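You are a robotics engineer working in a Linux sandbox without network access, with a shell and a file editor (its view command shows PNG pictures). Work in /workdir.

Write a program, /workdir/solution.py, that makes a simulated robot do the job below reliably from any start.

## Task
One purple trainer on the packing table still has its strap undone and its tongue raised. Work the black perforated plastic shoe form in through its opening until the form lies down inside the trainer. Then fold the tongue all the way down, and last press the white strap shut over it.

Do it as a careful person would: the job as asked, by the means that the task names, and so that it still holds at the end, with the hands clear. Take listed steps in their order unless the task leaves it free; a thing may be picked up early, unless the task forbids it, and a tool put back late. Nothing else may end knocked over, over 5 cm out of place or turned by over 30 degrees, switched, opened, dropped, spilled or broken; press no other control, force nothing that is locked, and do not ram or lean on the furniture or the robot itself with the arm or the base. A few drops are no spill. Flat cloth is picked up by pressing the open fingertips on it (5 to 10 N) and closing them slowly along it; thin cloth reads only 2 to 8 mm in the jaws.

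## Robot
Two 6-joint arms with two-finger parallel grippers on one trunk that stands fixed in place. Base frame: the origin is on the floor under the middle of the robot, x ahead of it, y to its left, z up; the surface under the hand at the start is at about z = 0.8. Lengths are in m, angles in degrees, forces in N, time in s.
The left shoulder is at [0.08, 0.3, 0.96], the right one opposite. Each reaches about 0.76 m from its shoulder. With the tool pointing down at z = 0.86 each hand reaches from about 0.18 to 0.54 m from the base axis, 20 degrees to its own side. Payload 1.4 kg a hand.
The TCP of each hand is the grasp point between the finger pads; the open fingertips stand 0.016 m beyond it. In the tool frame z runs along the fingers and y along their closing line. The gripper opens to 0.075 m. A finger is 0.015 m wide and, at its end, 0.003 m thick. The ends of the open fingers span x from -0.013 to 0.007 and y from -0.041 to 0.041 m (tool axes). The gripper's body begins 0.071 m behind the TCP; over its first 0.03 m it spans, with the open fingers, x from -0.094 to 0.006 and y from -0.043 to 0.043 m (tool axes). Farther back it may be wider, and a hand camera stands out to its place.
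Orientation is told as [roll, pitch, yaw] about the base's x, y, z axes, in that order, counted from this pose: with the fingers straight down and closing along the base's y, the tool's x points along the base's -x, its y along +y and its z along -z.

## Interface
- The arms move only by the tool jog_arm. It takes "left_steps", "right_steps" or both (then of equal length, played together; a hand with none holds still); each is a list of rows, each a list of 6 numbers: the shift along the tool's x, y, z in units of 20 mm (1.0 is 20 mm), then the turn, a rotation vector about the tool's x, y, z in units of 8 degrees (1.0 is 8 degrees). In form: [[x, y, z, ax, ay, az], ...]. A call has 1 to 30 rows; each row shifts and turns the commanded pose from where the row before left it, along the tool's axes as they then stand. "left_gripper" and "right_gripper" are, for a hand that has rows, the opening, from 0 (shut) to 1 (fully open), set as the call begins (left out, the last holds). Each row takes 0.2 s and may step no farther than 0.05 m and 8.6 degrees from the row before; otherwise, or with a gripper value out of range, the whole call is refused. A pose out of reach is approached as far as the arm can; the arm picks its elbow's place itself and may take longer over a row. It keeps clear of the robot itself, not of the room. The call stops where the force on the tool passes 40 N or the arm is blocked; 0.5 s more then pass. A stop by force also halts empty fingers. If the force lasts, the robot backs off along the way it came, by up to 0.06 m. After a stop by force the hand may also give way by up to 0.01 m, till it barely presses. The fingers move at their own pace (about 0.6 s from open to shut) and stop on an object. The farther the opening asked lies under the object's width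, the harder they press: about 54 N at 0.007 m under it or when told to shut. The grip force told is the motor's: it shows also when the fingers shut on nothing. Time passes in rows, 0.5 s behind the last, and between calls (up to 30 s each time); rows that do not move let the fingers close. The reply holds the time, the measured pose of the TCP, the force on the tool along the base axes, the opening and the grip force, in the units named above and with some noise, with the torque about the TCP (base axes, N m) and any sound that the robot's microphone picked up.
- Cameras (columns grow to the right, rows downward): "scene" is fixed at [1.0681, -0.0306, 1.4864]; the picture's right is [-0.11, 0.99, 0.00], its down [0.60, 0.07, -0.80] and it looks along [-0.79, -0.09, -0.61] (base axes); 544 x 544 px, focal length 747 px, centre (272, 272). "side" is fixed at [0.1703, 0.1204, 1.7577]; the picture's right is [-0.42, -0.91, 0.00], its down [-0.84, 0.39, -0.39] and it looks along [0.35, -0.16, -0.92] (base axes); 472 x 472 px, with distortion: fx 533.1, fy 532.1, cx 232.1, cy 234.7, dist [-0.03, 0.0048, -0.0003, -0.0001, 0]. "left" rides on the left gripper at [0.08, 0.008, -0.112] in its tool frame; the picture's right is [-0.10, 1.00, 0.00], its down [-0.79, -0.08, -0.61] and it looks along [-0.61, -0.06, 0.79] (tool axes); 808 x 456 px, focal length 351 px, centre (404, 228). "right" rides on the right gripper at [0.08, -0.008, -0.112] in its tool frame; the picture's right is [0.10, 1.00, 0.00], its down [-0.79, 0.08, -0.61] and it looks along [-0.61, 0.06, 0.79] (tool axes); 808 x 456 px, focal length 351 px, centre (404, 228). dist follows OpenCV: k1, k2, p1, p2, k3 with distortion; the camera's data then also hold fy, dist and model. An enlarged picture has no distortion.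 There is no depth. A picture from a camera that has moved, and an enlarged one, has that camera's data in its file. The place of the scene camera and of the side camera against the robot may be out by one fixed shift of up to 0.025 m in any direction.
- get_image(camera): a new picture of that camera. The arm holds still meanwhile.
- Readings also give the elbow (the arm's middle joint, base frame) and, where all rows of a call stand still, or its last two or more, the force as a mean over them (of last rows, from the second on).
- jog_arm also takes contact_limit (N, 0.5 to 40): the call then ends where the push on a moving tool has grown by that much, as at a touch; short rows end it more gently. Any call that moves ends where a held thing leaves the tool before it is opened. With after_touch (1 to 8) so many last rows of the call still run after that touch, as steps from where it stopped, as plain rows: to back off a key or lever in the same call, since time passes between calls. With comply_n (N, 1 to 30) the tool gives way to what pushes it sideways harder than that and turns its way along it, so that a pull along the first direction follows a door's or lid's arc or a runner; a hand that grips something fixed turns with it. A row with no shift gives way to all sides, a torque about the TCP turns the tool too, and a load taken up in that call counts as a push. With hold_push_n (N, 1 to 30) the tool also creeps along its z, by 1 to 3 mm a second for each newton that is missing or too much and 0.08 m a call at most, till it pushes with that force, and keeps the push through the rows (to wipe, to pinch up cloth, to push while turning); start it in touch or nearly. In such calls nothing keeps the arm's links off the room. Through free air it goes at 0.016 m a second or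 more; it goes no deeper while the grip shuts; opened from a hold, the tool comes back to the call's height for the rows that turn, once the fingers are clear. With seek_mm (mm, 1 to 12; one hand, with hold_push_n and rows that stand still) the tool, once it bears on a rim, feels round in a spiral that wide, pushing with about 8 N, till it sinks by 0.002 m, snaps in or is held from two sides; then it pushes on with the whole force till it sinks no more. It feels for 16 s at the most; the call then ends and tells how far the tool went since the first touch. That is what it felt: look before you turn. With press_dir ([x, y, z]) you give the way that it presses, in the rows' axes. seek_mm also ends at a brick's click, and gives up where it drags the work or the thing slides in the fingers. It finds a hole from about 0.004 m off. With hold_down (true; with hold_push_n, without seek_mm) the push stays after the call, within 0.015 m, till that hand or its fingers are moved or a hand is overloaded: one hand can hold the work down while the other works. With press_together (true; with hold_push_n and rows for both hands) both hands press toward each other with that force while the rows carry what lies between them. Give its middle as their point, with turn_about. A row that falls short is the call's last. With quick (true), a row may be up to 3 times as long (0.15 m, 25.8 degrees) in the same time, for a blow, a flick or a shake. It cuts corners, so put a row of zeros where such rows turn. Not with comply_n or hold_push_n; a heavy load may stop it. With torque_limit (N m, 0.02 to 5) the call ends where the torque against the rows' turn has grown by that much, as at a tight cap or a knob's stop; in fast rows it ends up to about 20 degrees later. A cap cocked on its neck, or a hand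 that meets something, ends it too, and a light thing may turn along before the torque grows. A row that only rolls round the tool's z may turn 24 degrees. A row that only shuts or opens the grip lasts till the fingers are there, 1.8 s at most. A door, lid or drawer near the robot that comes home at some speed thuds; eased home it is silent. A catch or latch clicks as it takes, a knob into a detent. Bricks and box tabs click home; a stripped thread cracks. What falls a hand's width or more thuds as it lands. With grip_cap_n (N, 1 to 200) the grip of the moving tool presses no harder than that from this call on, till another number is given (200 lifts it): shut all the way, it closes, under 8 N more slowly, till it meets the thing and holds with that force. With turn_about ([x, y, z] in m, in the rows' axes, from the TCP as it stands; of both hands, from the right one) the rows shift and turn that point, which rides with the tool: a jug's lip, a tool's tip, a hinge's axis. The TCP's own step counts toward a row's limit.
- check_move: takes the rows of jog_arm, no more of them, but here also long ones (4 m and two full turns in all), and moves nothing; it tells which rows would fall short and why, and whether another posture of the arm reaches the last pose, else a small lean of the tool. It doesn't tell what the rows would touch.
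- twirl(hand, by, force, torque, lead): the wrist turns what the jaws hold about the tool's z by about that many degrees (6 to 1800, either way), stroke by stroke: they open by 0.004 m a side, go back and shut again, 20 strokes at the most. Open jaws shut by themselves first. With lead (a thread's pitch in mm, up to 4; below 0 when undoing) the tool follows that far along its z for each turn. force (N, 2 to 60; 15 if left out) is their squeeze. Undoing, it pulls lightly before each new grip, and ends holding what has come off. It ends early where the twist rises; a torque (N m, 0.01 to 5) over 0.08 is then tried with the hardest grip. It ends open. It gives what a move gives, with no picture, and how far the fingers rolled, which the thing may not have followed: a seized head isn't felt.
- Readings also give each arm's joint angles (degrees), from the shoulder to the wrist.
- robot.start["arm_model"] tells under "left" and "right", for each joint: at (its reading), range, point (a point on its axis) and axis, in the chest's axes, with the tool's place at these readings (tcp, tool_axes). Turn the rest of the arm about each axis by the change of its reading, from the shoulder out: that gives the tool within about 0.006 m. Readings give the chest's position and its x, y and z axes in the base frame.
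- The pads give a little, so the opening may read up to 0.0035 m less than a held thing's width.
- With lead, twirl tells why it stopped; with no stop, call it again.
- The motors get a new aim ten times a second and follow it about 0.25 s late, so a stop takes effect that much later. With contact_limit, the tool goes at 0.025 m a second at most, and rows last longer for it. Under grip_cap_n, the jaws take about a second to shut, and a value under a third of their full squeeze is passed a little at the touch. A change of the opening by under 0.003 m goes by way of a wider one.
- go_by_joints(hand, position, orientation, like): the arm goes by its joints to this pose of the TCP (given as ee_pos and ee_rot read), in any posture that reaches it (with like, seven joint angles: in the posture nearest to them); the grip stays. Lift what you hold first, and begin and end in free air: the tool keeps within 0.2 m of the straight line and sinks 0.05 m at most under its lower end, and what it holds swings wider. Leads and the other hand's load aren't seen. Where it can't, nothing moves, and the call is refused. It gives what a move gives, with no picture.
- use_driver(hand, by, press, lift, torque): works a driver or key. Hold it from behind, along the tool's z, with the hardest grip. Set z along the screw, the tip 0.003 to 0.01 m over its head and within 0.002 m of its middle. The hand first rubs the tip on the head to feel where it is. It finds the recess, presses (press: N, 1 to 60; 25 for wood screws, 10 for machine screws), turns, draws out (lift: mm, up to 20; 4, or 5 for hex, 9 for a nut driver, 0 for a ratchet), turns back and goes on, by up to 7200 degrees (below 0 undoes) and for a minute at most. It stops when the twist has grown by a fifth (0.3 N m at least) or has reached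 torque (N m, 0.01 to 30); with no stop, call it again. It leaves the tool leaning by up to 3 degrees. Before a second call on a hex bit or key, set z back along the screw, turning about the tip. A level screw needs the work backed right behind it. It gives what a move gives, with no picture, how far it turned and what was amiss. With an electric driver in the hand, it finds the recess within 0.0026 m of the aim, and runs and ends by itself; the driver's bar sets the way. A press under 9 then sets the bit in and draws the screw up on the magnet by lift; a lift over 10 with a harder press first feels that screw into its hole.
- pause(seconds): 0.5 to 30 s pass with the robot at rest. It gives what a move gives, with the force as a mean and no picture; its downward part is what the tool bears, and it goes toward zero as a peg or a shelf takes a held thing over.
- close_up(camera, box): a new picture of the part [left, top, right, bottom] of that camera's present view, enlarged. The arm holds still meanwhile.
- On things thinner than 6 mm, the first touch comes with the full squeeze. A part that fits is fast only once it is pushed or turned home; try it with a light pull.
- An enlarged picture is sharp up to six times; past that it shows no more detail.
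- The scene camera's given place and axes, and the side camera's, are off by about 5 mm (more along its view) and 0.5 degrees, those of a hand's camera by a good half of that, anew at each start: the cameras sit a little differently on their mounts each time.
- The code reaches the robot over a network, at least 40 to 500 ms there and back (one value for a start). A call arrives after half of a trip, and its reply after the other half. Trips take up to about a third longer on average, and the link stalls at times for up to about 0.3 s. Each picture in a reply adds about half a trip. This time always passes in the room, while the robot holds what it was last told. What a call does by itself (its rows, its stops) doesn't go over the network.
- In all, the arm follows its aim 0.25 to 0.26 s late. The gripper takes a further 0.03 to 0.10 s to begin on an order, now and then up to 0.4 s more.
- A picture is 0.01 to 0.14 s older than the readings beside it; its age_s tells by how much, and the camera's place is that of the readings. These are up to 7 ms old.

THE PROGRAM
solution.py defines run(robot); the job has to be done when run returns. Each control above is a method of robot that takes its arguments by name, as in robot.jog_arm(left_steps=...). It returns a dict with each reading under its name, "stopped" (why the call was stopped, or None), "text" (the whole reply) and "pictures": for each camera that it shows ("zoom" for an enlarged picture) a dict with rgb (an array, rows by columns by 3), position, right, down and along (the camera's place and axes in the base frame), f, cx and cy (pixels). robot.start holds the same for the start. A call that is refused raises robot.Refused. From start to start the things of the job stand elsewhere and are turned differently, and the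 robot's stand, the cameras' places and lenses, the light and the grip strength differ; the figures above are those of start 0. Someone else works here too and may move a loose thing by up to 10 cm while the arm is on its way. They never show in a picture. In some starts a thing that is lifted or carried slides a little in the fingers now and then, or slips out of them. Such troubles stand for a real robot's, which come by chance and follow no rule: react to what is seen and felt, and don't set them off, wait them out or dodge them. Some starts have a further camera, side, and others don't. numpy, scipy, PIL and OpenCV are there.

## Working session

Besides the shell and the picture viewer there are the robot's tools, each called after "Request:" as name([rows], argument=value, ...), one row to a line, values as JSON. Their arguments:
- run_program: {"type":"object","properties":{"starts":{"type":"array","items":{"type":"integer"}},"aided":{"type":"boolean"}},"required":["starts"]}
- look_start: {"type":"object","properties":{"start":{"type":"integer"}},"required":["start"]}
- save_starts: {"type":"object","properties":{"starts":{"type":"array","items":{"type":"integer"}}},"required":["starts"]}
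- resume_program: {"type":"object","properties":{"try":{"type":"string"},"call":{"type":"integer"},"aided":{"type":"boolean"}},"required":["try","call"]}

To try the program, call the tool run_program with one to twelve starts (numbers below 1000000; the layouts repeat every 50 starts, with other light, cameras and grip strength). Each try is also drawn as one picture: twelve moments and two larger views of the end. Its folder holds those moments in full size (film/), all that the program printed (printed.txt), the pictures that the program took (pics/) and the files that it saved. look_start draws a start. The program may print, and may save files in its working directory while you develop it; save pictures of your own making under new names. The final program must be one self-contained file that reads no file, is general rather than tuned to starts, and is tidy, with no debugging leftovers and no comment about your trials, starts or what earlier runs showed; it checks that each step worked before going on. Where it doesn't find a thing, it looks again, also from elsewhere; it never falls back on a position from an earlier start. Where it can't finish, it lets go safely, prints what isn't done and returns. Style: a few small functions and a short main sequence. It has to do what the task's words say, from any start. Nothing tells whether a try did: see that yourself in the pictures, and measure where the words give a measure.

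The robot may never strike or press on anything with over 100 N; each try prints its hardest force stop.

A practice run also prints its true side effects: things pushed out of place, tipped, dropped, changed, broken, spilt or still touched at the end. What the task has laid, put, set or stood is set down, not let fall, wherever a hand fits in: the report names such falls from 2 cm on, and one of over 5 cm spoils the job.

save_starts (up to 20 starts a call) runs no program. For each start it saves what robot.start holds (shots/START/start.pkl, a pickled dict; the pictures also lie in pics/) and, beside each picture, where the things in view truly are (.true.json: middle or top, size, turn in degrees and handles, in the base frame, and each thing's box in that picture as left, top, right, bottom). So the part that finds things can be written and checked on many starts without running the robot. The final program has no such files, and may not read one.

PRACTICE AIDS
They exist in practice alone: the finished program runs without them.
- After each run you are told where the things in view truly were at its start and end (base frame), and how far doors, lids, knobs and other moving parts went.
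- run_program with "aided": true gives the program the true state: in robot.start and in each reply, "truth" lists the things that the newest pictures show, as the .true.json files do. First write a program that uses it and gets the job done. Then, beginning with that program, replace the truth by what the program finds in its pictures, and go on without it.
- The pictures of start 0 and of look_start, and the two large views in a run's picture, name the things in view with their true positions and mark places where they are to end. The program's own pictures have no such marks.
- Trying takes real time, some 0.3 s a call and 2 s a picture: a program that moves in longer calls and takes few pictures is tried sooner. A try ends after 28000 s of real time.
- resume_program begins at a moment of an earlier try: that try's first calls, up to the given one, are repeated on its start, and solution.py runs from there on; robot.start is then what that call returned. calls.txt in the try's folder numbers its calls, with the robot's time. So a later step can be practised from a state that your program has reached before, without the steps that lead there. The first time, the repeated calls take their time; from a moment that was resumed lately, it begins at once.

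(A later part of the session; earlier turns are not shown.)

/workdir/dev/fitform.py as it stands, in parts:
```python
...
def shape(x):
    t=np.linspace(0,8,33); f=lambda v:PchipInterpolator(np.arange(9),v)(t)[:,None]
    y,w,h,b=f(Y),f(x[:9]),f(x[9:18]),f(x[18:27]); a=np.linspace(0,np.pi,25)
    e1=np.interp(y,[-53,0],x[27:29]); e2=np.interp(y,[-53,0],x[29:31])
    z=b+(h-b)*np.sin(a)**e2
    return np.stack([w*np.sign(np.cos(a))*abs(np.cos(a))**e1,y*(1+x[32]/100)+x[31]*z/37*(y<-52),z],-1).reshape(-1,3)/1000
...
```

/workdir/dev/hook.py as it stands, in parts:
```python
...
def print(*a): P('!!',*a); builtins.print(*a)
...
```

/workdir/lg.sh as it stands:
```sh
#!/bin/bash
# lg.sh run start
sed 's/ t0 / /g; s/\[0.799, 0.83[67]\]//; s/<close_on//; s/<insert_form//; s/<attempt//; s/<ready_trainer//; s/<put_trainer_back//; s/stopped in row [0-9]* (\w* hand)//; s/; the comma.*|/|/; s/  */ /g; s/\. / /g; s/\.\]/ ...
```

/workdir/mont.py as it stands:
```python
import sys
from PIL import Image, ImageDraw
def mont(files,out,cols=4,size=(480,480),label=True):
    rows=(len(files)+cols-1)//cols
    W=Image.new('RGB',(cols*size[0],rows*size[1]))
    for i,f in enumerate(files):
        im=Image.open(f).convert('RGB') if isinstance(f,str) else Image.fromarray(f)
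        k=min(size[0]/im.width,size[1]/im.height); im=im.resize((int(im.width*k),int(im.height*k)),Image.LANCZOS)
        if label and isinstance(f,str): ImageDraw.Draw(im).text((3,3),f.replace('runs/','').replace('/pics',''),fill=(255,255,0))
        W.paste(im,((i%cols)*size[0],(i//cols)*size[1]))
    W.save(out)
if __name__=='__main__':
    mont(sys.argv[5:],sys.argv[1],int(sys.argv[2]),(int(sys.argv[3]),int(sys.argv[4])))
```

```bash
cd /workdir && ls runs | tail -15 && ls runs/027_start0 runs/027_start0/film && cat dev/e15.py dev/lib.py && cat runs/027_start0/calls.txt | head -80
```

```text
016_start11
017_start11
017_start18
018_start11
019_start11
020_start11
021_start11
022_start8
023_start8
024_start8
025_start8
026_start8
027_start0
027_start17
027_start18
runs/027_start0:
calls.txt
d01_iner.png
d02_iner.png
d03_iner.png
d04_iner.png
d05_iner.png
d06_form.png
d07_form.png
d08_form.png
d09_form.png
d10_form.png
d11_form.png
d12_iner.png
d13_iner.png
d14_iner.png
d15_iner.png
d16_iner.png
d17_iner.png
d18_iner.png
d19_iner.png
d20_iner.png
film
film.png
log.txt
pics
printed.txt
solution.py

runs/027_start0/film:
00_0s.png
01_19s.png
02_30s.png
03_50s.png
04_68s.png
05_96s.png
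06_112s.png
07_138s.png
08_158s.png
09_193s.png
10_215s.png
11_242s.png
def run(robot):
    L,R=arms(robot)
    path=((-52,125,22),(-38,102,22),(-31,88,20),(-26,76,16),(-22,64,10),(-19,52,5))
    for dx,dy in ((0,-7),(0,-14),(0,-21),(0,7),(6,-7),(-6,-7)):
        S0=now(robot,'right trainer')
        S=nudge(S0,np.array([-0.0044, -0.0022, -0.0026, -0.5982, 0.3145, 0.5732]))
        Ts=[S@tool(dx,y+dy*min(1,(z-52)/24),z,l) for y,z,l in path]
        P('---',dx,dy); R.reach(Ts[0])
        for T in Ts[1:]:
            ok=R.follow([T],step=.004)
            P((apply(inv(S)@R.at,[-.002,0,.016])*1e3).round(),R.width,R.force[2].round(),state(R.reply))
            if not ok: return
        if not R.follow(Ts[2::-1],step=.006): return
def now(robot,name):
    for c in ('side','scene'):
        t=truth(robot.get_image(camera=c),name)
        if t: return tpose(t)
def approach(robot,a,name,plan,see,width):
    for _ in range(3):
        A=now(robot,name); _,G,path=plan(A)
        a.travel(a.above(A@G,.05),width)
        if norm(gap(A,now(robot,name))[:3])<.005: break
    B=see(a,A,A); a.reach(a.above(B@G,.03)); B=see(a,B,A)
    a.follow([a.above(B@G,.018),B@G],step=.005); rep(a,'at '+name)
    return A,B,G,path
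def carry(robot,a,name,plan,see,width,cap,lift):
    A,B,G,path=approach(robot,a,name,plan,see,width)
    a.grip(0,grip_cap_n=cap); a.grip(None); rep(a,'gripped'); save(a.look().rgb[:330,250:560])
    G=inv(A)@a.at
    a.follow([*(shift(z=lift)@path@G),path[-1]@G],step=.02); rep(a,'moved'); P(path[-1][:2,3],yaw_of(path[-1])); save(a.look().rgb[:330,250:560])
    a.grip(width); a.park()
def pic(R,n=''): save(R.look().rgb[:330,250:560],n)
def zz(robot,S,cams=('scene','side')):
    for c in cams: zoom(robot,apply(S,[0,-.02,.08]),c,rad=.11)
def pick(robot,R,G,cap):
    approach(robot,R,'form',lambda F:(0,G,0),seeform,.07)
    A=R.aim
    R.follow([shift(z=-.008)@A],step=.004); rep(R,'down z=%.1f'%(R.at[2,3]*1e3))
    R.follow([shift(z=R.at[2,3]-A[2,3]-.001)@A]); rep(R,'z=%.1f'%(R.at[2,3]*1e3))
    R.grip(0,grip_cap_n=cap); R.grip(None); rep(R,'gripped'); pic(R)
1 5.5 s jog_arm
2 11.1 s jog_arm
3 11.3 s get_image
4 18.8 s jog_arm
5 21.6 s jog_arm
6 21.9 s get_image
7 23.2 s jog_arm
8 24.1 s jog_arm
9 24.3 s get_image
10 27.2 s jog_arm
11 30.0 s jog_arm
12 31.1 s jog_arm
13 38.1 s jog_arm
14 41.6 s jog_arm
15 43.4 s jog_arm
16 44.6 s jog_arm
17 46.4 s jog_arm
18 46.6 s get_image
19 50.4 s jog_arm
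20 50.7 s get_image
21 58.0 s jog_arm
22 59.3 s jog_arm
23 59.5 s get_image
24 67.9 s jog_arm
25 69.2 s jog_arm
26 69.4 s get_image
27 70.7 s jog_arm
28 71.6 s jog_arm
29 71.9 s get_image
30 74.9 s jog_arm
31 75.9 s jog_arm
32 78.4 s jog_arm
33 79.5 s jog_arm
34 83.7 s jog_arm
35 85.1 s jog_arm
36 86.2 s jog_arm
37 88.2 s jog_arm
38 88.4 s get_image
39 95.5 s jog_arm
40 99.2 s jog_arm
41 106.0 s jog_arm
42 109.3 s jog_arm
43 109.5 s get_image
44 110.8 s jog_arm
45 111.7 s jog_arm
46 112.0 s get_image
47 115.3 s jog_arm
48 116.2 s jog_arm
49 119.4 s jog_arm
50 120.5 s jog_arm
51 127.3 s jog_arm
52 129.3 s jog_arm
53 129.5 s get_image
54 131.1 s jog_arm
55 137.9 s jog_arm
56 139.1 s jog_arm
57 140.2 s jog_arm
58 141.3 s jog_arm
59 144.5 s jog_arm
60 145.6 s jog_arm
61 147.6 s jog_arm
62 150.3 s jog_arm
63 150.5 s get_image
64 157.8 s jog_arm
65 161.9 s jog_arm
66 164.2 s jog_arm
67 168.5 s jog_arm
68 168.7 s get_image
69 170.1 s jog_arm
70 170.3 s get_image
71 172.9 s jog_arm
72 175.7 s jog_arm
73 176.8 s jog_arm
74 180.4 s jog_arm
75 181.7 s jog_arm
76 182.8 s jog_arm
77 184.6 s jog_arm
78 184.8 s get_image
79 189.4 s jog_arm
80 189.7 s get_image
```

View /workdir/start0/pics/000_scene.png

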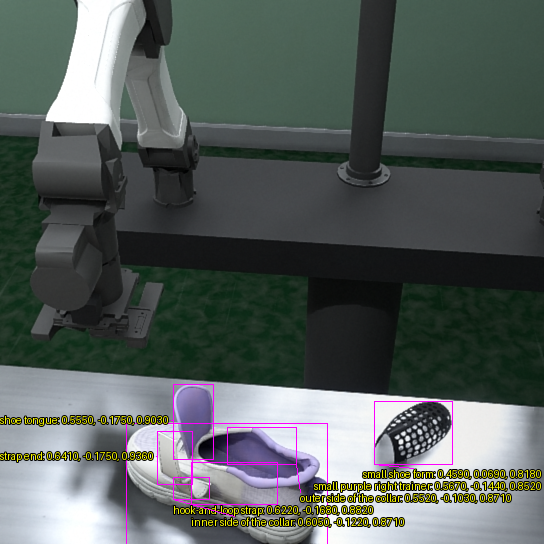

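View /workdir/runs/027_start0/film.png

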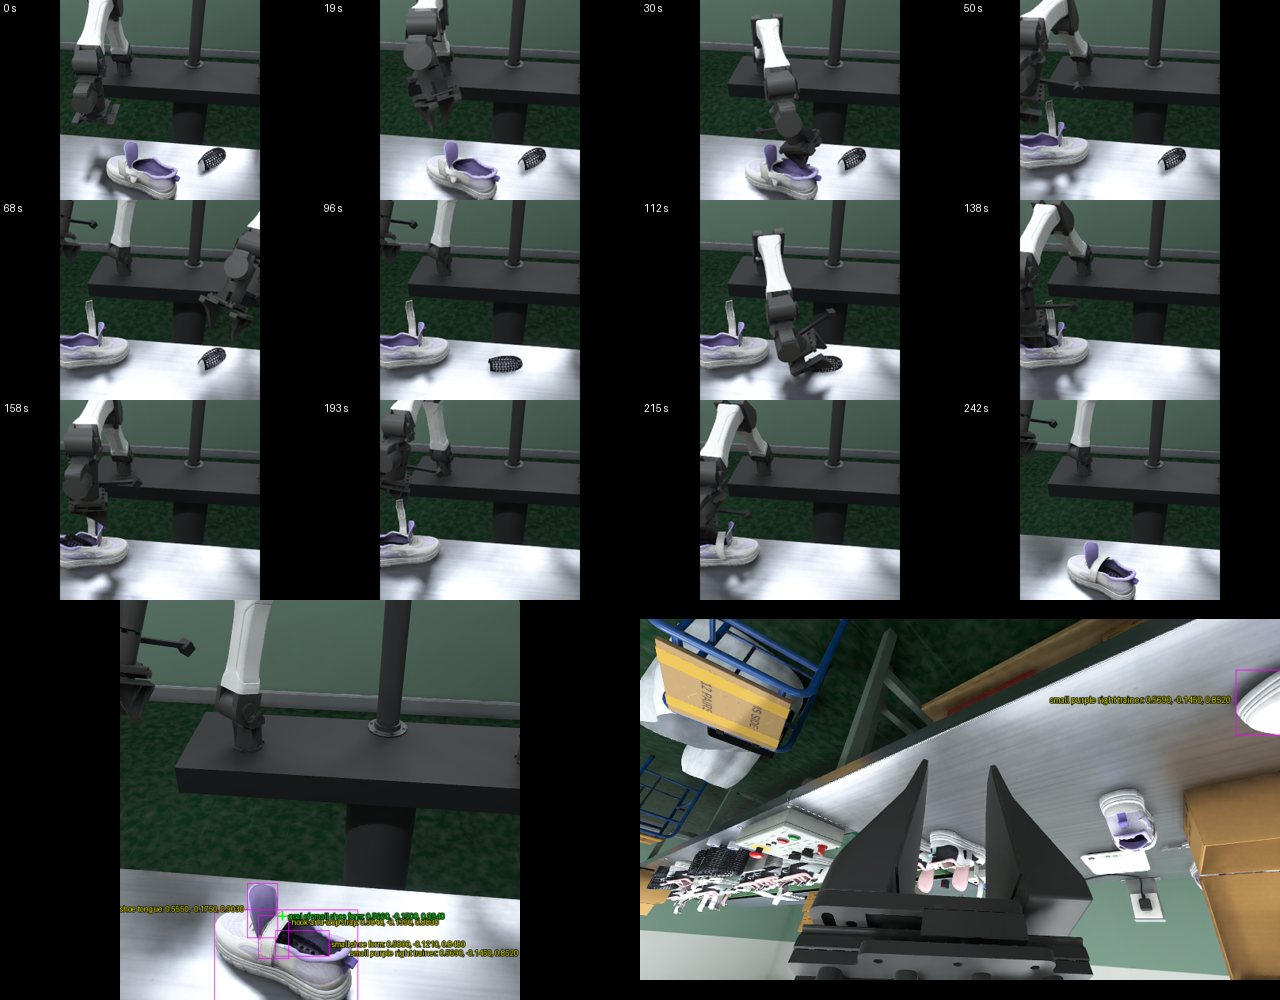

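```bash
cd /workdir && ./lg.sh 027 0; cat shots/0/pics/*scene.true.json | head -c 3500
```

```text
 see trainer 0.95 [ 4 19 -0.6 0 0.1 -1.8]
22s r travel<grasp [1.5 0.9 0 ] w32 F-3 | shoe [0.567, -0.144, 0.852] 160.0 form [ 174 -163 18] y-114 
 see trainer 0.91 [-0.5 6.5 3.4 2.9 -0.5 0.1]
 see trainer 0.91 [ 3.5 3.7 2.9 3.9 -2.9 -0.3]
31s r grip<grasp [-2.3 -0 -0.3] w7 F1 | shoe [0.574, -0.143, 0.852] 165.0 form [ 166 -175 18] y-119 co 14.7
42s r bring [ 2.9 5.9 -1.6] w7 F1 | shoe [0.492, -0.311, 0.854] 16.0 t2 form [ 73 374 18] y30 co 15.3
45s r grip<bring [ 3.6 7.7 -2.1] w32 F2 | shoe [0.493, -0.311, 0.852] 16.0 form [ 72 375 18] y30 
 see trainer 0.75 [ 2.5 -5.1 -2.8 -1 -0.2 -0.8]
 see trainer 0.90 [ 6.4 2.4 1.1 0.6 -1.7 -1.2]
 see form 1.00 [ 5.7 19.9 -0.3 0 0 0.1]
 see form 1.00 [-1.1 3.9 -1 -0.3 0.6 -1.8]
 see form 0.99 [-0.2 3.7 0.1 -0.2 0.8 -1.8]
80s l grip<grasp [ 0.2 -2.6 2.4] w52 F4 | shoe [0.493, -0.311, 0.852] 16.0 form [ 72 375 18] y30 t1 
84s l bring [-1.1 1.3 1.6] w53 F1 | shoe [0.493, -0.311, 0.852] 16.0 form [ 80 284 18] y0 t1 
86s l grip<bring [0.1 1.3 2.1] w72 F1 | shoe [0.493, -0.311, 0.852] 16.0 form [ 81 284 18] y-1 
 see form 0.97 [ 0.3 2.7 2.3 -0.6 0.7 -1.1]
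 see form 0.94 [-1.6 3.6 10.4 0.5 0.8 -0.8]
 see form 0.96 [-0.8 1.6 9.1 2.2 0.3 -0.3]
120s r grip<grasp [0.9 1.2 3.2] w52 F3 | shoe [0.493, -0.311, 0.852] 16.0 form [ 83 284 18] y-1 
129s r travel [ 0.3 -1.2 2.7] w52 F1 | shoe [0.493, -0.311, 0.852] 16.0 form [ -0 -22 176] y0 t56 [0.922, 1.031]
 see trainer 0.50 [ 8.1 4.2 2.1 1.7 -2.4 -3.3]
131s r reach [ 0.4 -0.5 0.2] w52 F3 | shoe [0.493, -0.311, 0.852] 16.0 form [ -0 -41 138] y-2 t60 [0.882, 0.993]
138s r trace [ 2 -25 69] w48 F6 | shoe [0.493, -0.312, 0.852] 16.0 form [ 5 -17 75] y-1 t56 [0.82, 0.93] co 18.7 ci 5.4
140s r grip [ 2.2 -4.9 15 ] w53 F4 | shoe [0.493, -0.311, 0.852] 16.0 form [ 3 -26 69] y-2 t41 [0.82, 0.918] co 26.3 ci 13.0
141s r trace [ -3 -22 70] w53 F-4 | shoe [0.49, -0.312, 0.853] 15.0 t1 form [ 3 -26 70] y-1 t41 [0.821, 0.919] co 22.5 ci 14.1
146s r grip [-2.6 2.7 4.4] w20 F-0 | shoe [0.493, -0.314, 0.852] 15.0 form [ 2 -23 68] y-1 t39 [0.82, 0.916] co 5.9 ci 5.0
148s r trace [ -0 -31 110] w20 F-1 | shoe [0.493, -0.314, 0.852] 15.0 form [ 2 -23 68] y-1 t39 [0.82, 0.916] co 5.7 ci 4.8
 see trainer 0.81 [ 2.9 19.1 18.4 6.9 -1 0 ]
162s r trace<fold_tongue [ -0 -12 72] w20 F2 | 
164s r trace<fold_tongue [ 0 -13 121] w20 F-1 | 
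 see trainer 0.78 [ 0.1 22.7 24.5 7.4 -0.4 0.2]
 see trainer 0.67 [ 0.6 25.3 22.4 7.1 -0.7 -0.1]
173s r close_on<grasp [10.3 -0.4 13.6] w32 F3 | shoe [0.493, -0.314, 0.852] 15.0 form [ 1 -22 68] y1 t38 [0.82, 0.916] co 6.3 ci 2.3
177s r grip<grasp [ 0.6 0.3 -0.4] w8 F2 | shoe [0.492, -0.316, 0.852] 19.0 form [ 2 -23 46] y-2 t9 [0.819, 0.874]
180s r bring [1.2 3.4 0.7] w8 F2 | shoe [0.49, -0.343, 0.852] 16.0 form [ 2 -22 47] y-1 t10 [0.818, 0.875] co 1.3
183s r grip<bring [0.1 3.3 0.1] w32 F2 | shoe [0.49, -0.343, 0.852] 16.0 form [ 2 -22 47] y-1 t10 [0.818, 0.875]
 see trainer 0.70 [ 1.5 14.5 13.8 5.3 -1.4 1.7]
 see trainer 0.76 [ 6.7 9.3 7.4 1.7 -2.5 -0.1]
193s r trace<press_strap [-114 2 127] w30 F3 | 
201s r trace<press_strap [17 0 82] w0 F11 | shoe [0.49, -0.343, 0.852] 16.0 form [ 2 -22 47] y-1 t10 [0.818, 0.875] st -0.0
204s r trace<press_strap [ 14 3 133] w0 F-3 | shoe [0.49, -0.342, 0.852] 16.0 form [ 2 -23 47] y-1 t10 [0.818, 0.875] st -0.0
 see trainer 0.80 [ 7.8 0 1.4 1 -3.1 -0.3]
 see trainer 0.80 [ 7.3 -0.4 1.4 0.6 -3.3 -0.3]
213s r close_on<grasp [ 0.9 -0.5 5.9] w32 F1 | shoe [0.49, -0.342, 0.852] 16.0 form [ 1 -27 48] y-2 t7 [0.823, 0.873] st -0.0
216s r grip<grasp [-1.7 -0.3 1.5] w8 F1 | shoe [0.495, -0.343, 0.853] 12.0 t1 form [ 0 -27 49] y-2 t8 [0.823, 0.875] st 0.3 ci 1.0
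226s r bring [ 4.9 -3.3 18.2] w8 F-3 | shoe [0.571, -0.147, 0.854] 156.0 t3 form [ 1 -26 50] y-2 t10 [0.824, 0.877] st 0.3 ci 1.1
229s r grip<bring [ 1.1 -3.2 8.1] w32 F-0 | shoe [0.569, -0.145, 0.852] 156.0 form [ -0 -26 48] y-2 t7 [0.823, 0.874] st -0.0
 see trainer 0.73 [ 4.6 7.7 5.4 3 -1 0.6]
{"time_s": 0.0, "things": [{"name": "small shoe form", "centre": [0.459, 0.069, 0.818], "size": [0.054, 0.106, 0.037], "yaw": 46.0, "tilt": 0, "foot_top_z": [0.799, 0.836], "box": [374, 401, 452, 464]}, {"name": "small purple right trainer", "centre": [0.567, -0.144, 0.852], "size": [0.085, 0.231, 0.105], "yaw": 160.0, "tilt": 0, "foot_top_z": [0.799, 0.904], "box": [126, 423, 327, 544]}, {"name": "shoe tongue", "centre": [0.555, -0.175, 0.903], "handles": [[0.552, -0.184, 0.927]], "moves": "turns", "axis": [0.94, -0.35, 0.0], "pivot": [0.556, -0.172, 0.866], "now": 75.0, "shut_open": [0.0, 75.0], "box": [173, 384, 213, 459]}, {"name": "hook-and-loop strap", "centre": [0.622, -0.168, 0.882], "handles": [[0.628, -0.17, 0.9]], "moves": "turns", "axis": [0.35, 0.94, 0.0], "pivot": [0.602, -0.16, 0.86], "now": 88.0, "shut_open": [0.0, 88.0], "box": [173, 477, 209, 499]}, {"name": "outer side of the collar", "centre": [0.552, -0.103, 0.871], "moves": "turns", "axis": [-0.43, -0.9, -0.09], "pivot": [0.545, -0.107, 0.856], "now": -0.0, "shut_open": [0.0, 28.0], "box": [227, 427, 296, 464]}, {"name": "inner side of the collar", "centre": [0.605, -0.122, 0.871], "moves": "turns", "axis": [0.26, 0.96, 0.09], "pivot": [0.607, -0.13, 0.856], "now": -0.0, "shut_open": [0.0, 28.0], "box": [191, 462, 277, 504]}, {"name": "strap end", "centre": [0.641, -0.175, 0.936], "moves": "turns", "axis": [0.35, 0.94, 0.0], "pivot": [0.628, -0.17, 0.908], "now": 70.4, "shut_open": [0.0, 70.0], "box": [157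, 431, 192, 484]}, {"name": "check card", "centre": [0.73, 0.19, 0.8], "size": [0.105, 0.074, 0.0], "yaw": -88.0, "tilt": 0, "foot_top_z": [0.799, 0.8]}, {"name": "outer side of the collar", "centre": [0.765, -0.379, 0.871], "moves": "turns", "axis": [-0.98, -0.16, 0.09], "pivot": [0.771, -0.374, 0.856], "now": -0.0, "shut_open": [0.0, 28.0]}, {"name": "inner side of the collar", "centre": [0.77, -0.435, 0.871], "moves": "turns", "axis": [1.0, -0.02, -0.09], "pivot": [0.776, -0.439, 0.856], "now": -0.0, "shut_open": [0.0, 28.0]}, {"name": "crepe rubber block", "centre": [0.71, 0.06, 0.81], "size": [0.06, 0.04, 0.022], "yaw": -78.0, "tilt": 0, "foot_top_z": [0.799, 0.821]}, {"name": "strap end", "centre": [0.802, -0.373, 0.869], "moves": "turns", "axis": [1.0, 0.07, 0.0], "pivot": [0.804, -0.396, 0.89], "now": -0.0, "shut_open": [0.0, 70.0]}, {"name": "shoe tongue", "centre": [0.797, -0.405, 0.879], "handles": [[0.776, -0.406, 0.894]], "moves": "turns", "axis": [-0.07, 1.0, 0.0], "pivot": [0.831, -0.402, 0.866], "now": -0.0, "shut_open": [0.0, 75.0]}, {"name": "small purple left trainer", "centre": [0.801, -0.405, 0.852], "size": [0.085, 0.231, 0.104], "yaw": -86.0, "tilt": 0, "foot_top_z": [0.799, 0.904]}, {"name": "hook-and-loop strap", "centre": [0.805, -0.422, 0.883], "handles": [[0.804, -0.404, 0.89]], "moves": "turns", "axis": [1.0, 0.07, 0.0], "pivot": [0.807, -0.443, 0.86], "now": -0.0, "shut_open": [0.0, 88.0]}, {"name": "top drawer", "centre": [0.662, 0.58, 0.661], "handles": [[0.48, 0.58, 0.687]], "moves": "slides", "axis": [-1.0, 0.0, 0.0], "now": 0.0, "shut_open": [0.0, 0.415]}]}
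```

```bash
cd /workdir && python3 -c "
import cv2
im=cv2.imread('runs/027_start0/film.png'); print(im.shape)
h,w=im.shape[:2]
c=im[int(h*.87):int(h*1),int(w*.15):int(w*.42)]
cv2.imwrite('pics/a.png',cv2.resize(c,None,fx=4,fy=4,interpolation=cv2.INTER_CUBIC))"; cat runs/027_start0/printed.txt | tail -20
```

```text
(1000, 1280, 3)
```

View /workdir/pics/a.png

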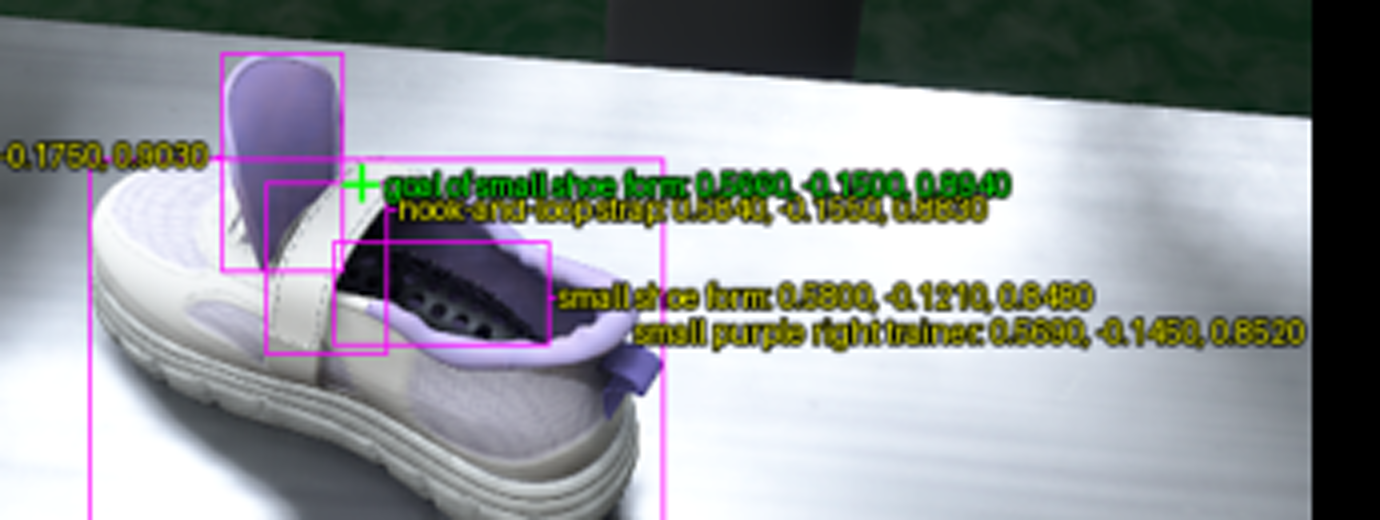

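```bash
cd /workdir && for f in dev/e{5,6,7,8,9,10,11,12,13,14}.py; do echo "# $f"; cat $f; done | cut -c1-220; ls old
```

```text
# dev/e5.py
def run(robot):
    L,R=arms(robot); rng=np.random.default_rng(1); out=[]
    for a in (L,R): a.follow([shift(-.04,0,.11)@a.aim])
    for a in (L,R):
      for place,lean in (((.42,.3*SIDE[a.hand],1.05),30),((.6,.25*SIDE[a.hand],1.08),60)):
        a.travel(a.leaning(place,lean)); q0=joints(a.hand,a.aim)[0]
        for i in range(24):
            q=q0+rng.uniform(-3,3,6); b=joints(a.hand,a.at)[0]; c=joints(a.hand,a.aim)[0]
            a.follow([tool_poses(a.hand,q)],step=(.045,.008)[i%2]); out.append([b,c,q,joints(a.hand,a.at)[0]])
    np.save('q.npy',out)
# dev/e6.py
def run(robot):
    L,R=arms(robot)
    for a in (L,R): a.follow([shift(-.04,0,.11)@a.aim])
    R.park(); R=L
    home=on_table(.46,.15,-110)
    def now(): return tpose(truth(R.reply if truth(R.reply,'form') else robot.get_image(camera='scene'),'form'))
    def see(G):
        F0=now(); R.reach(F0@shift(z=.035)@G,.075); v=R.look(); sh=v.black(F0); _,F=slide(v,sh,form_outline,F0,.02); b,F=snap(v,sh,form_outline,F,F0,np.array([.01,.01,.01,3,3,3])); return F0,F
    def rehome():
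        if norm(gap(now(),home)[:3])<.015: return
        G=tool(0,4,17,35); F0,F=see(G); R.follow([F@G],step=.005); R.grip(0,grip_cap_n=10)
        R.follow([home@inv(F0)@R.aim],step=.02); R.grip(.075); R.follow([shift(z=.04)@R.aim])
    R.travel(now()@shift(z=.08)@tool(0,4,17,35)); rehome()
    for y,z in [(8,z) for z in (12,16,20,24,28,32)]+[(y,15) for y in (28,18,-2,-12,-22,-32,-42)]+[(-12,22),(-12,28)]:
        G=tool(0,y,z,0); F0,F=see(G)
        R.reach(F@shift(z=.012)@G); R.follow([F@G],step=.005)
        def rp(n):
            f=truth(R.reply,'form'); return '%s %s w%.1f %s t%d %s'%(n,mm(gap(np.eye(4),inv(F)@R.at))[1:3],R.width*1e3,(apply(inv(F0),f['centre'])*1000).round()[1:],f['tilt'],'STOP' if R.reply['stopped'] else '')
        o=[(y,z),mm(gap(np.eye(4),inv(F0)@F))[1:3],'at',mm(gap(np.eye(4),inv(F)@R.at))[1:3]]
        R.grip(0,grip_cap_n=4); R.grip(None); o.append(rp('| 4N')); save(R.look().rgb[:330,250:560])
        A=R.aim; R.follow([shift(z=.018)@A],step=.01); R.send(np.zeros((10,6)),None); o.append(rp('| lift'));
        R.grip(0,grip_cap_n=30); R.send(np.zeros((10,6)),None); o.append(rp('| 30N')); P(*o)
        if R.width>.04: R.follow([A],step=.01)
        R.grip(.075); R.follow([shift(z=.04)@A]); rehome()
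    F0,F=see(tool(0,-30,17,30)); R.follow([F@tool(0,-90,50,45)]); R.grip(0)
    R.reach(F@tool(0,-85,20,45))
    for y in (-76,-72,-68,-64,-60,-56,-52): R.follow([F@tool(0,y,20,45)],step=.005); P(rp('poke'))
# dev/e7.py
def run(robot):
    L,R=arms(robot)
    o=robot.get_image(camera='scene'); F0=tpose(truth(o,'form')); S0=tpose(truth(o,'right trainer'))
    fl=turn('z',180)
    L.travel(F0@tool(0,-30,100,25)@fl); L.reach(F0@tool(0,-30,70,25)@fl); F=seeform(L,F0,F0)
    L.follow([F@tool(0,-85,70,28)@fl],0); L.reach(F@tool(0,-80,21,28)@fl)
    for y in (-72,-68,-64,-60,-56,-52,-48,-44):
        L.follow([F@tool(0,y,21,28)@fl],step=.005); P(mm(gap(np.eye(4),inv(F)@L.at))[:3],(apply(inv(F0),truth(L.reply,'form')['centre'])*1000).round())
    L.follow([F@tool(0,-80,21,28)@fl,F@tool(0,-85,90,28)@fl]); L.park()
    R.travel(S0@tool(0,-60,200,25),0); R.reach(S0@tool(0,-45,140,20)); S=seeshoe(R,S0,S0)
    for x in (0,12,16,20,24,28,32,0):
        R.reach(S@tool(x,-35,80,20),step=.005); rep(R,x)
    S=tpose(truth(R.reply,'right trainer'))@inv(S0)@S; R.reach(S@tool(0,-35,80,20))
    for w in (.03,.036,.042,.048,.054,.06): R.grip(w); rep(R,w); P(R.reply['right_gripper_force']); save(R.look().rgb[:330,250:560])
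# dev/e8.py
def now(robot,name):
    for c in ('side','scene'):
        t=truth(robot.get_image(camera=c),name)
        if t: return tpose(t)
def approach(robot,a,name,plan,see,width):
    for _ in range(3):
        A=now(robot,name); _,G,path=plan(A)
        a.travel(a.above(A@G,.05),width)
        if norm(gap(A,now(robot,name))[:3])<.005: break
    B=see(a,A,A); a.reach(a.above(B@G,.03)); B=see(a,B,A)
    a.follow([a.above(B@G,.018),B@G],step=.005); rep(a,'at '+name)
    return A,B,G,path
def carry(robot,a,name,plan,see,width,cap,lift):
    A,B,G,path=approach(robot,a,name,plan,see,width)
    a.grip(0,grip_cap_n=cap); a.grip(None); rep(a,'gripped'); save(a.look().rgb[:330,250:560])
    G=inv(A)@a.at
    a.follow([*(shift(z=lift)@path@G),path[-1]@G],step=.02); rep(a,'moved'); P(path[-1][:2,3],yaw_of(path[-1])); save(a.look().rgb[:330,250:560])
    a.grip(width); a.park()
def run(robot):
    L,R=arms(robot); L.park(); R.park()
    carry(robot,L,'form',lambda F:min((plan_carry('left',F,on_table(.48,-.045,y),on_table(.5,.12,0),*form_grips()) for y in (22,-138)),key=lambda p:p[0]),seeform,.07,5,.006)
    S=now(robot,'right trainer'); W=on_table(.525,-.235,98+np.clip(wrap(yaw_of(S)-98),-20,20))
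    carry(robot,R,'right trainer',lambda S:plan_carry('right',S,W,W,*trainer_grips(RAISED_BOXES)),seeshoe,.036,20,.002)
    G=tool(0,0,1,-15)
    approach(robot,R,'form',lambda F:(0,G,0),seeform,.07)
    R.grip(0,grip_cap_n=8); R.grip(None); rep(R,'gripped')
    S0=now(robot,'right trainer')
    def at(ny,nz,p): return shift(0,ny/1e3,nz/1e3)@turn('x',-p)@shift(y=-.053)@G
    R.travel(S0@tool(0,-35,165,28),pace=4); rep(R,'over')
    if R.width<.04: return
    seeheld(R,G); S=seeshoe(R,S0,S0,G)
    R.reach(S@at(-42,94,52)); S=seeshoe(R,S,S0,G); R.reach(S@at(-42,94,52))
    for d in (0,20,35,45,55,65,75,85):
        T=at(-42+.616*d,94-.788*d,52)
        ok=R.follow([S@T],step=.004)
        rep(R,(apply(T@inv(G),[0,0,.018])*1000).round()); save(R.look().rgb[:330,250:560])
        if not ok: break
    R.grip(.057); rep(R,'open'); save(R.look().rgb[:330,250:560])
    R.follow([S@tool(0,-25,130,30)],step=.008); rep(R,'out')
    zoom(robot,S0[:3,3]+[.03,0,.07],rad=.1); save(R.look().rgb[:330,250:560],'out')
# dev/e9.py
def run(robot):
    L,R=arms(robot)
    G=tool(0,-2,6,45,0)
    approach(robot,R,'form',lambda F:(0,G,0),seeform,.07)
    A=R.aim
    for dz in (3,6,9,12):
        R.follow([shift(z=-dz/1e3)@A]); rep(R,'down %d z=%.1f'%(dz,R.at[2,3]*1e3))
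    R.follow([R.at]); rep(R,'z=%.1f'%(R.at[2,3]*1e3))
    R.grip(0,grip_cap_n=6); R.grip(None); rep(R,'gripped')
    S0=now(robot,'right trainer')
    R.travel(S0@tool(0,-65,165,12,0),pace=4); rep(R,'over')
    if R.width<.045: return
    seeheld(R,G); S=seeshoe(R,S0,S0,G)
    R.reach(S@tool(0,-58,138,3,0)); S=seeshoe(R,S,S0,G); R.reach(S@tool(0,-58,135,0,0)); rep(R,'ready')
    P(repr(S))
    for d in (.3,.6,.8,1):
        ok=R.follow([S@tool(0,-58+31*d,135-45*d,0,0)],step=.004)
        rep(R,d); save(R.look().rgb[:330,250:560])
        if not ok: break
    zoom(robot,S0[:3,3]+[-.03,0,.07],rad=.1);zoom(robot,S0[:3,3]+[-.03,0,.07],'side',rad=.1)
    R.grip(.057); rep(R,'open'); save(R.look().rgb[:330,250:560])
    R.follow([S@tool(0,-49,130,0,0)],step=.008); rep(R,'out')
    zoom(robot,S0[:3,3]+[-.03,0,.07],rad=.1); save(R.look().rgb[:330,250:560],'out')
# dev/e10.py
def run(robot):
    L,R=arms(robot)
    G=tool(0,0,4,-35)
    pick(robot,R,G,8)
    S0=now(robot,'right trainer')
    def at(cy,p,d): return shift(0,cy/1e3,.083)@turn('x',-p)@shift(y=-d/1e3)@G
    R.travel(S0@tool(0,-35,165,30),pace=4); rep(R,'over')
    if R.width<.045: return
    seeheld(R,G); S=seeshoe(R,S0,S0,G)
    R.reach(S@at(-30,65,62)); S=seeshoe(R,S,S0,G); R.reach(S@at(-30,65,62)); P(repr(S))
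    for d in (40,28,20,12,6):
        ok=R.follow([S@at(-30,65,d)],step=.004)
        rep(R,d); pic(R)
        if not ok: break
    R.grip(.058); rep(R,'open'); pic(R)
    R.follow([S@at(-30,65,45)],step=.008); rep(R,'out')
    zz(robot,S0); pic(R)
# dev/e11.py
def run(robot):
    L,R=arms(robot)
    G=tool(0,0,4,-35)
    S0=now(robot,'right trainer')
    S=nudge(S0,np.array([-.0002,-.0041,.0022,0,-1.2,1.7]))
    def at(cy,p,d): return shift(0,cy/1e3,.083)@turn('x',-p)@shift(y=-d/1e3)@G
    R.reach(S@at(-30,65,60)); R.grip(.037,grip_cap_n=8); rep(R,'fork'); pic(R)
    for y,z in ((-44,125),(-38,112),(-38,98),(-38,84),(-38,70),(-38,58),(-38,48)):
        ok=R.follow([S@tool(0,y,z,np.interp(z,[60,120],[18,30]))],step=.004)
        rep(R,z); pic(R)
        if not ok: break
    R.grip(.01); rep(R,'shut'); pic(R)
    R.follow([S@tool(0,-35,100,15)],step=.008); rep(R,'out'); pic(R)
    R.follow([S@tool(0,-35,130,20)],step=.008); rep(R,'out'); pic(R)
    zz(robot,S0)
# dev/e12.py
def run(robot):
    L,R=arms(robot); L.park(); R.park()
    W=on_table(.495,-.30,10)
    carry(robot,R,'right trainer',lambda S:plan_carry('right',S,W,W,*trainer_grips(RAISED_BOXES)),seeshoe,.036,5,.001)
    carry(robot,L,'form',lambda F:min((plan_carry('left',F,on_table(.475,-.02,y),on_table(.5,.08,0),*form_grips()) for y in (22,-130)),key=lambda p:p[0]),seeform,.07,5,.006)
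    G=tool(0,0,4,-35)
    pick(robot,R,G,8)
    S0=now(robot,'right trainer')
    def at(cy,p,d): return shift(0,cy/1e3,.083)@turn('x',-p)@shift(y=-d/1e3)@G
    R.travel(S0@tool(0,-35,165,20,tilt=5),pace=4); rep(R,'over')
    if R.width<.045: return
    seeheld(R,G); S=seeshoe(R,S0,S0,G)
    R.reach(S@at(-30,58,62)); S=seeshoe(R,S,S0,G); R.reach(S@at(-30,58,62)); P(repr(gap(S0,S).round(4).tolist()))
    for d in (40,20,12,6):
        ok=R.follow([S@at(-30,58,d)],step=.004)
        rep(R,d); pic(R)
        if not ok: break
    R.grip(.058); rep(R,'open'); pic(R)
    R.reach(S@at(-30,58,58)); R.grip(.037,grip_cap_n=8); rep(R,'fork'); pic(R)
    for y,z,l in ((-62,124,8),(-50,112,5),(-38,100,2),(-28,88,0),(-26,74,0),(-26,60,5)):
        ok=R.follow([S@tool(0,y,z,l)],step=.004)
        rep(R,z); pic(R)
        if not ok: break
    R.follow([S@tool(0,-40,110,5)],step=.008); rep(R,'out'); pic(R)
    zz(robot,S0)
# dev/e13.py
def run(robot):
    L,R=arms(robot)
    S0=now(robot,'right trainer')
    S=nudge(S0,np.array([-0.0044, -0.0022, -0.0026, -0.5982, 0.3145, 0.5732]))
    for y,z,l in ((-38,102,22),(-31,88,20),(-26,76,16),(-22,64,10),(-18,52,2),(-14,42,-6),(-12,34,-10)):
        ok=R.follow([S@tool(0,y,z,l)],step=.004)
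        rep(R,z); pic(R)
        if not ok: break
    zz(robot,S0,['side'])
    R.grip(.057); rep(R,'open'); pic(R)
    R.follow([S@tool(0,-20,78,0)],step=.008); rep(R,'out'); pic(R)
    R.follow([S@tool(0,-30,110,8)],grip=.02,step=.008); rep(R,'out'); pic(R)
    R.follow([S@tool(0,-10,155,10,tilt=5),S@tool(0,70,155,10,tilt=5),S@tool(0,70,120,10)],step=.015); rep(R,'tongue'); pic(R)
    for y,z in ((45,120),(25,120),(5,112),(-10,100),(-14,90),(-14,80),(-14,100),(-14,125)):
        ok=R.follow([S@tool(0,y,z,10)],step=.006)
        rep(R,(y,z))
    pic(R)
    for k in range(2): R.read(robot.pause(seconds=3)); rep(R,'wait')
    zz(robot,S0)
# dev/e14.py
def run(robot):
    L,R=arms(robot)
    S0=now(robot,'right trainer')
    S=nudge(S0,np.array([-0.0044, -0.0022, -0.0026, -0.5982, 0.3145, 0.5732]))
    R.follow([S@tool(0,-45,140,20),S@tool(-20,-45,200,20,tilt=12),S@tool(-120,3,200,20,tilt=5),S@tool(-115,3,125,20)],grip=0,step=.02); rep(R,'strap'); pic(R)
    for x,z in ((-90,125),(-70,125),(-50,125),(-30,120),(-10,110),(5,100),(12,90),(14,80),(14,65),(14,100),(14,130)):
        ok=R.follow([S@tool(x,3,z,20)],step=.006)
        rep(R,(x,z)); pic(R)
        if 'sound' in R.reply['text'] or 'heard' in R.reply['text']: P(R.reply['text'][-300:])
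    P(R.reply.keys())
    for k in range(2): R.read(robot.pause(seconds=3)); rep(R,'wait')
    zz(robot,S0)
src1
```

```bash
cd /workdir && ./lg.sh 027 17 | sed -n 18,40p; ls runs/027_start17/; grep -n "" runs/027_start17/calls.txt | sed -n 56,80p | cut -d: -f2 | tr '\n' ';'
```

```text
 see form 1.00 [ 1.7 4.6 -1.9 3.7 -0.1 -3.2]
 see form 0.90 [ 3.9 -0.5 4.3 2.7 -0.4 3.8]
 see form 0.78 [ 5.5 -0.6 1.4 2 -1.3 2.6]
133s r grip<grasp [ 0.1 -0.7 2.2] w52 F1 | shoe [0.494, -0.321, 0.852] 13.0 form [ 64 298 18] y-138 t1 [0.8, 0.837]
150s r travel [-0.3 1.1 3.1] w51 F3 | shoe [0.494, -0.321, 0.852] 13.0 form [ -5 -27 175] y12 t57 [0.918, 1.033]
 see trainer 0.50 [-7.9 -0.4 -3.6 -1.1 1.7 1.7]
152s r reach [-0.7 0.6 -0.9] w51 F2 | shoe [0.494, -0.321, 0.852] 13.0 form [ -5 -47 135] y11 t61 [0.878, 0.992]
159s r trace [ 5 -23 67] w51 F6 | shoe [0.494, -0.321, 0.852] 12.0 form [ -2 -18 75] y12 t53 [0.818, 0.931] co 22.6 ci 12.6
162s r grip [ 6.5 -1.3 17 ] w55 F6 | shoe [0.494, -0.321, 0.852] 12.0 form [ -7 -37 64] y37 t50 [0.812, 0.917] co 28.0 ci 15.9
163s r trace [ 1 -22 72] w55 F-2 | shoe [0.489, -0.324, 0.855] 12.0 t2 form [ -6 -37 69] y37 t49 [0.816, 0.922] co 28.0 ci 15.7
168s r grip [-0.2 1.8 -0.4] w19 F2 | shoe [0.488, -0.326, 0.852] 12.0 form [ -5 -35 66] y29 t48 [0.812, 0.921] co 13.4 ci 7.9
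170s r trace [ -1 -29 110] w19 F-2 | shoe [0.488, -0.326, 0.852] 12.0 form [-11 -31 37] y-178 t139 [0.799, 0.876]
 see trainer 0.89 [-6.9 1.7 -2.3 0 1.7 2.8]
185s r trace<fold_tongue [ 2 -11 87] w20 F11 | shoe [0.488, -0.326, 0.852] 12.0 form [-11 -31 37] y-178 t139 [0.799, 0.876] tg -0.0
187s r trace<fold_tongue [ 0 -11 121] w20 F-3 | 
 see trainer 0.85 [-6.3 -1.1 -5 -1.1 1.3 3.1]
195s r trace<press_strap [-115 6 126] w39 F2 | 
203s r trace<press_strap [ 8 4 95] w0 F16 | shoe [0.488, -0.326, 0.852] 12.0 form [-11 -31 37] y-178 t139 [0.799, 0.876] tg -0.0 st -0.0
205s r trace<press_strap [ 14 3 131] w0 F-2 | shoe [0.489, -0.326, 0.852] 12.0 form [-12 -31 37] y-178 t139 [0.799, 0.876] tg -0.0 st -0.0
 see trainer 0.86 [-5.3 -4.7 -3.8 -1.6 2 1.9]
 see trainer 0.52 [ -0.6 36.4 1.1 8.2 -1.1 -10.1]
217s r close_on<grasp [10.6 -9.7 32.4] w32 F11 | shoe [0.488, -0.318, 0.852] 13.0 form [-11 -31 37] y-179 t139 [0.799, 0.876] tg -0.0 st -0.0
221s r grip<grasp [13.4 -6 23.3] w7 F8 | shoe [0.499, -0.315, 0.852] 9.0 form [-11 -31 37] y178 t148 [0.798, 0.875] tg -0.0 st 0.6 co 1.7
calls.txt
d01_iner.png
d02_iner.png
d03_iner.png
d04_iner.png
d05_iner.png
d06_form.png
d07_form.png
d08_form.png
d09_form.png
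d10_form.png
d11_form.png
d12_iner.png
d13_iner.png
d14_iner.png
d15_iner.png
d16_iner.png
d17_iner.png
film
film.png
log.txt
pics
printed.txt
solution.py
56 158.9 s jog_arm;57 160.2 s jog_arm;58 161.5 s jog_arm;59 162.8 s jog_arm;60 166.2 s jog_arm;61 167.5 s jog_arm;62 169.8 s jog_arm;63 173.3 s jog_arm;64 173.7 s get_image;65 181.2 s jog_arm;66 185.3 s jog_arm;67 187.4 s jog_arm;68 190.5 s jog_arm;69 191.0 s get_image;70 194.8 s jog_arm;71 201.8 s jog_arm;72 202.9 s jog_arm;73 205.0 s jog_arm;74 210.3 s jog_arm;75 210.8 s get_image;76 212.4 s jog_arm;77 213.5 s jog_arm;78 213.9 s get_image;79 217.2 s jog_arm;80 219.9 s jog_arm;
```

```bash
cd /workdir && python3 mont.py pics/a.png 2 808 456 runs/027_start17/d10_form.png runs/027_start17/d11_iner.png runs/027_start0/d12_iner.png runs/027_start0/d13_iner.png; ls runs/027_start17/pics | head -50 | tr '\n' ' '
```

```text
000_left.json 000_left.png 000_right.json 000_right.png 000_scene.json 000_scene.png 000_side.json 000_side.png 005_side.json 005_side.png 009_right.json 009_right.png 013_right.json 013_right.png 025_right.json 025_right.png 028_right.json 028_right.png 032_side.json 032_side.png 036_left.json 036_left.png 040_left.json 040_left.png 051_left.json 051_left.png 059_right.json 059_right.png 063_right.json 063_right.png 074_right.json 074_right.png 086_right.json 086_right.png 092_right.json 092_right.png 100_right.json 100_right.png 104_right.json 104_right.png 114_right.json 114_right.png Traceback (most recent call last):
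  File "/workdir/mont.py", line 13, in <module>
    mont(sys.argv[5:],sys.argv[1],int(sys.argv[2]),(int(sys.argv[3]),int(sys.argv[4])))
    ~~~~^^^^^^^^^^^^^^^^^^^^^^^^^^^^^^^^^^^^^^^^^^^^^^^^^^^^^^^^^^^^^^^^^^^^^^^^^^^^^^^
  File "/workdir/mont.py", line 7, in mont
    im=Image.open(f).convert('RGB') if isinstance(f,str) else Image.fromarray(f)
       ~~~~~~~~~~^^^
    fp = builtins.open(filename, "rb")
FileNotFoundError: [Errno 2] No such file or directory: 'runs/027_start17/d11_iner.png'
```

View /workdir/pics/a.png

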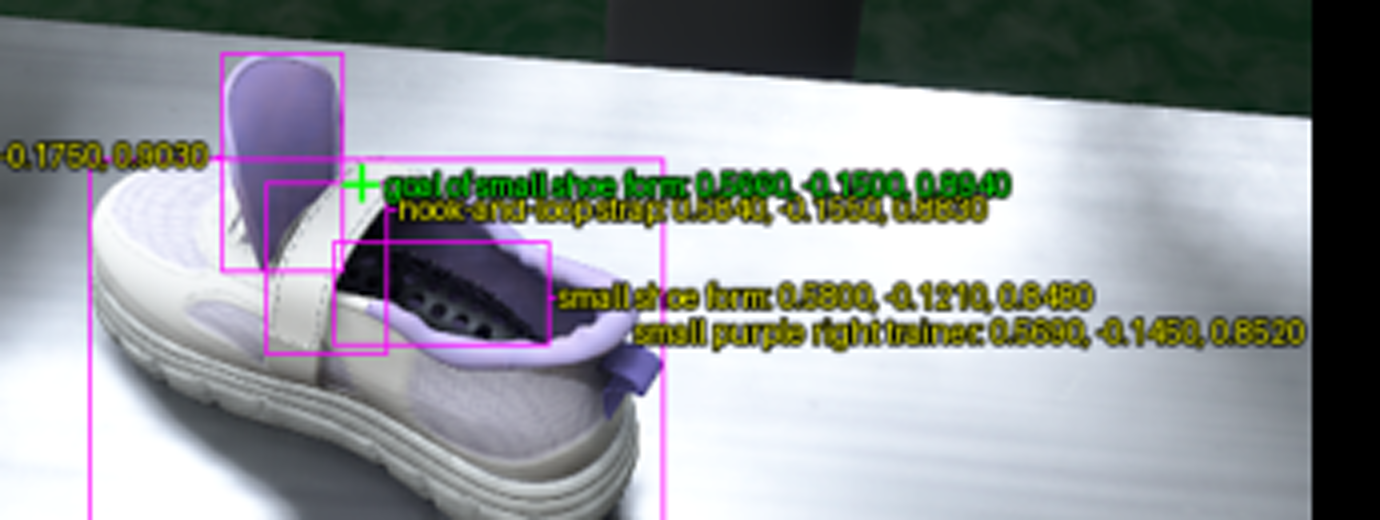

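```bash
cd /workdir && python3 mont.py pics/a.png 2 700 395 runs/027_start17/d11_form.png runs/027_start17/d12_iner.png runs/027_start0/d12_iner.png runs/027_start0/d13_iner.png
```

```text
(no output)
```

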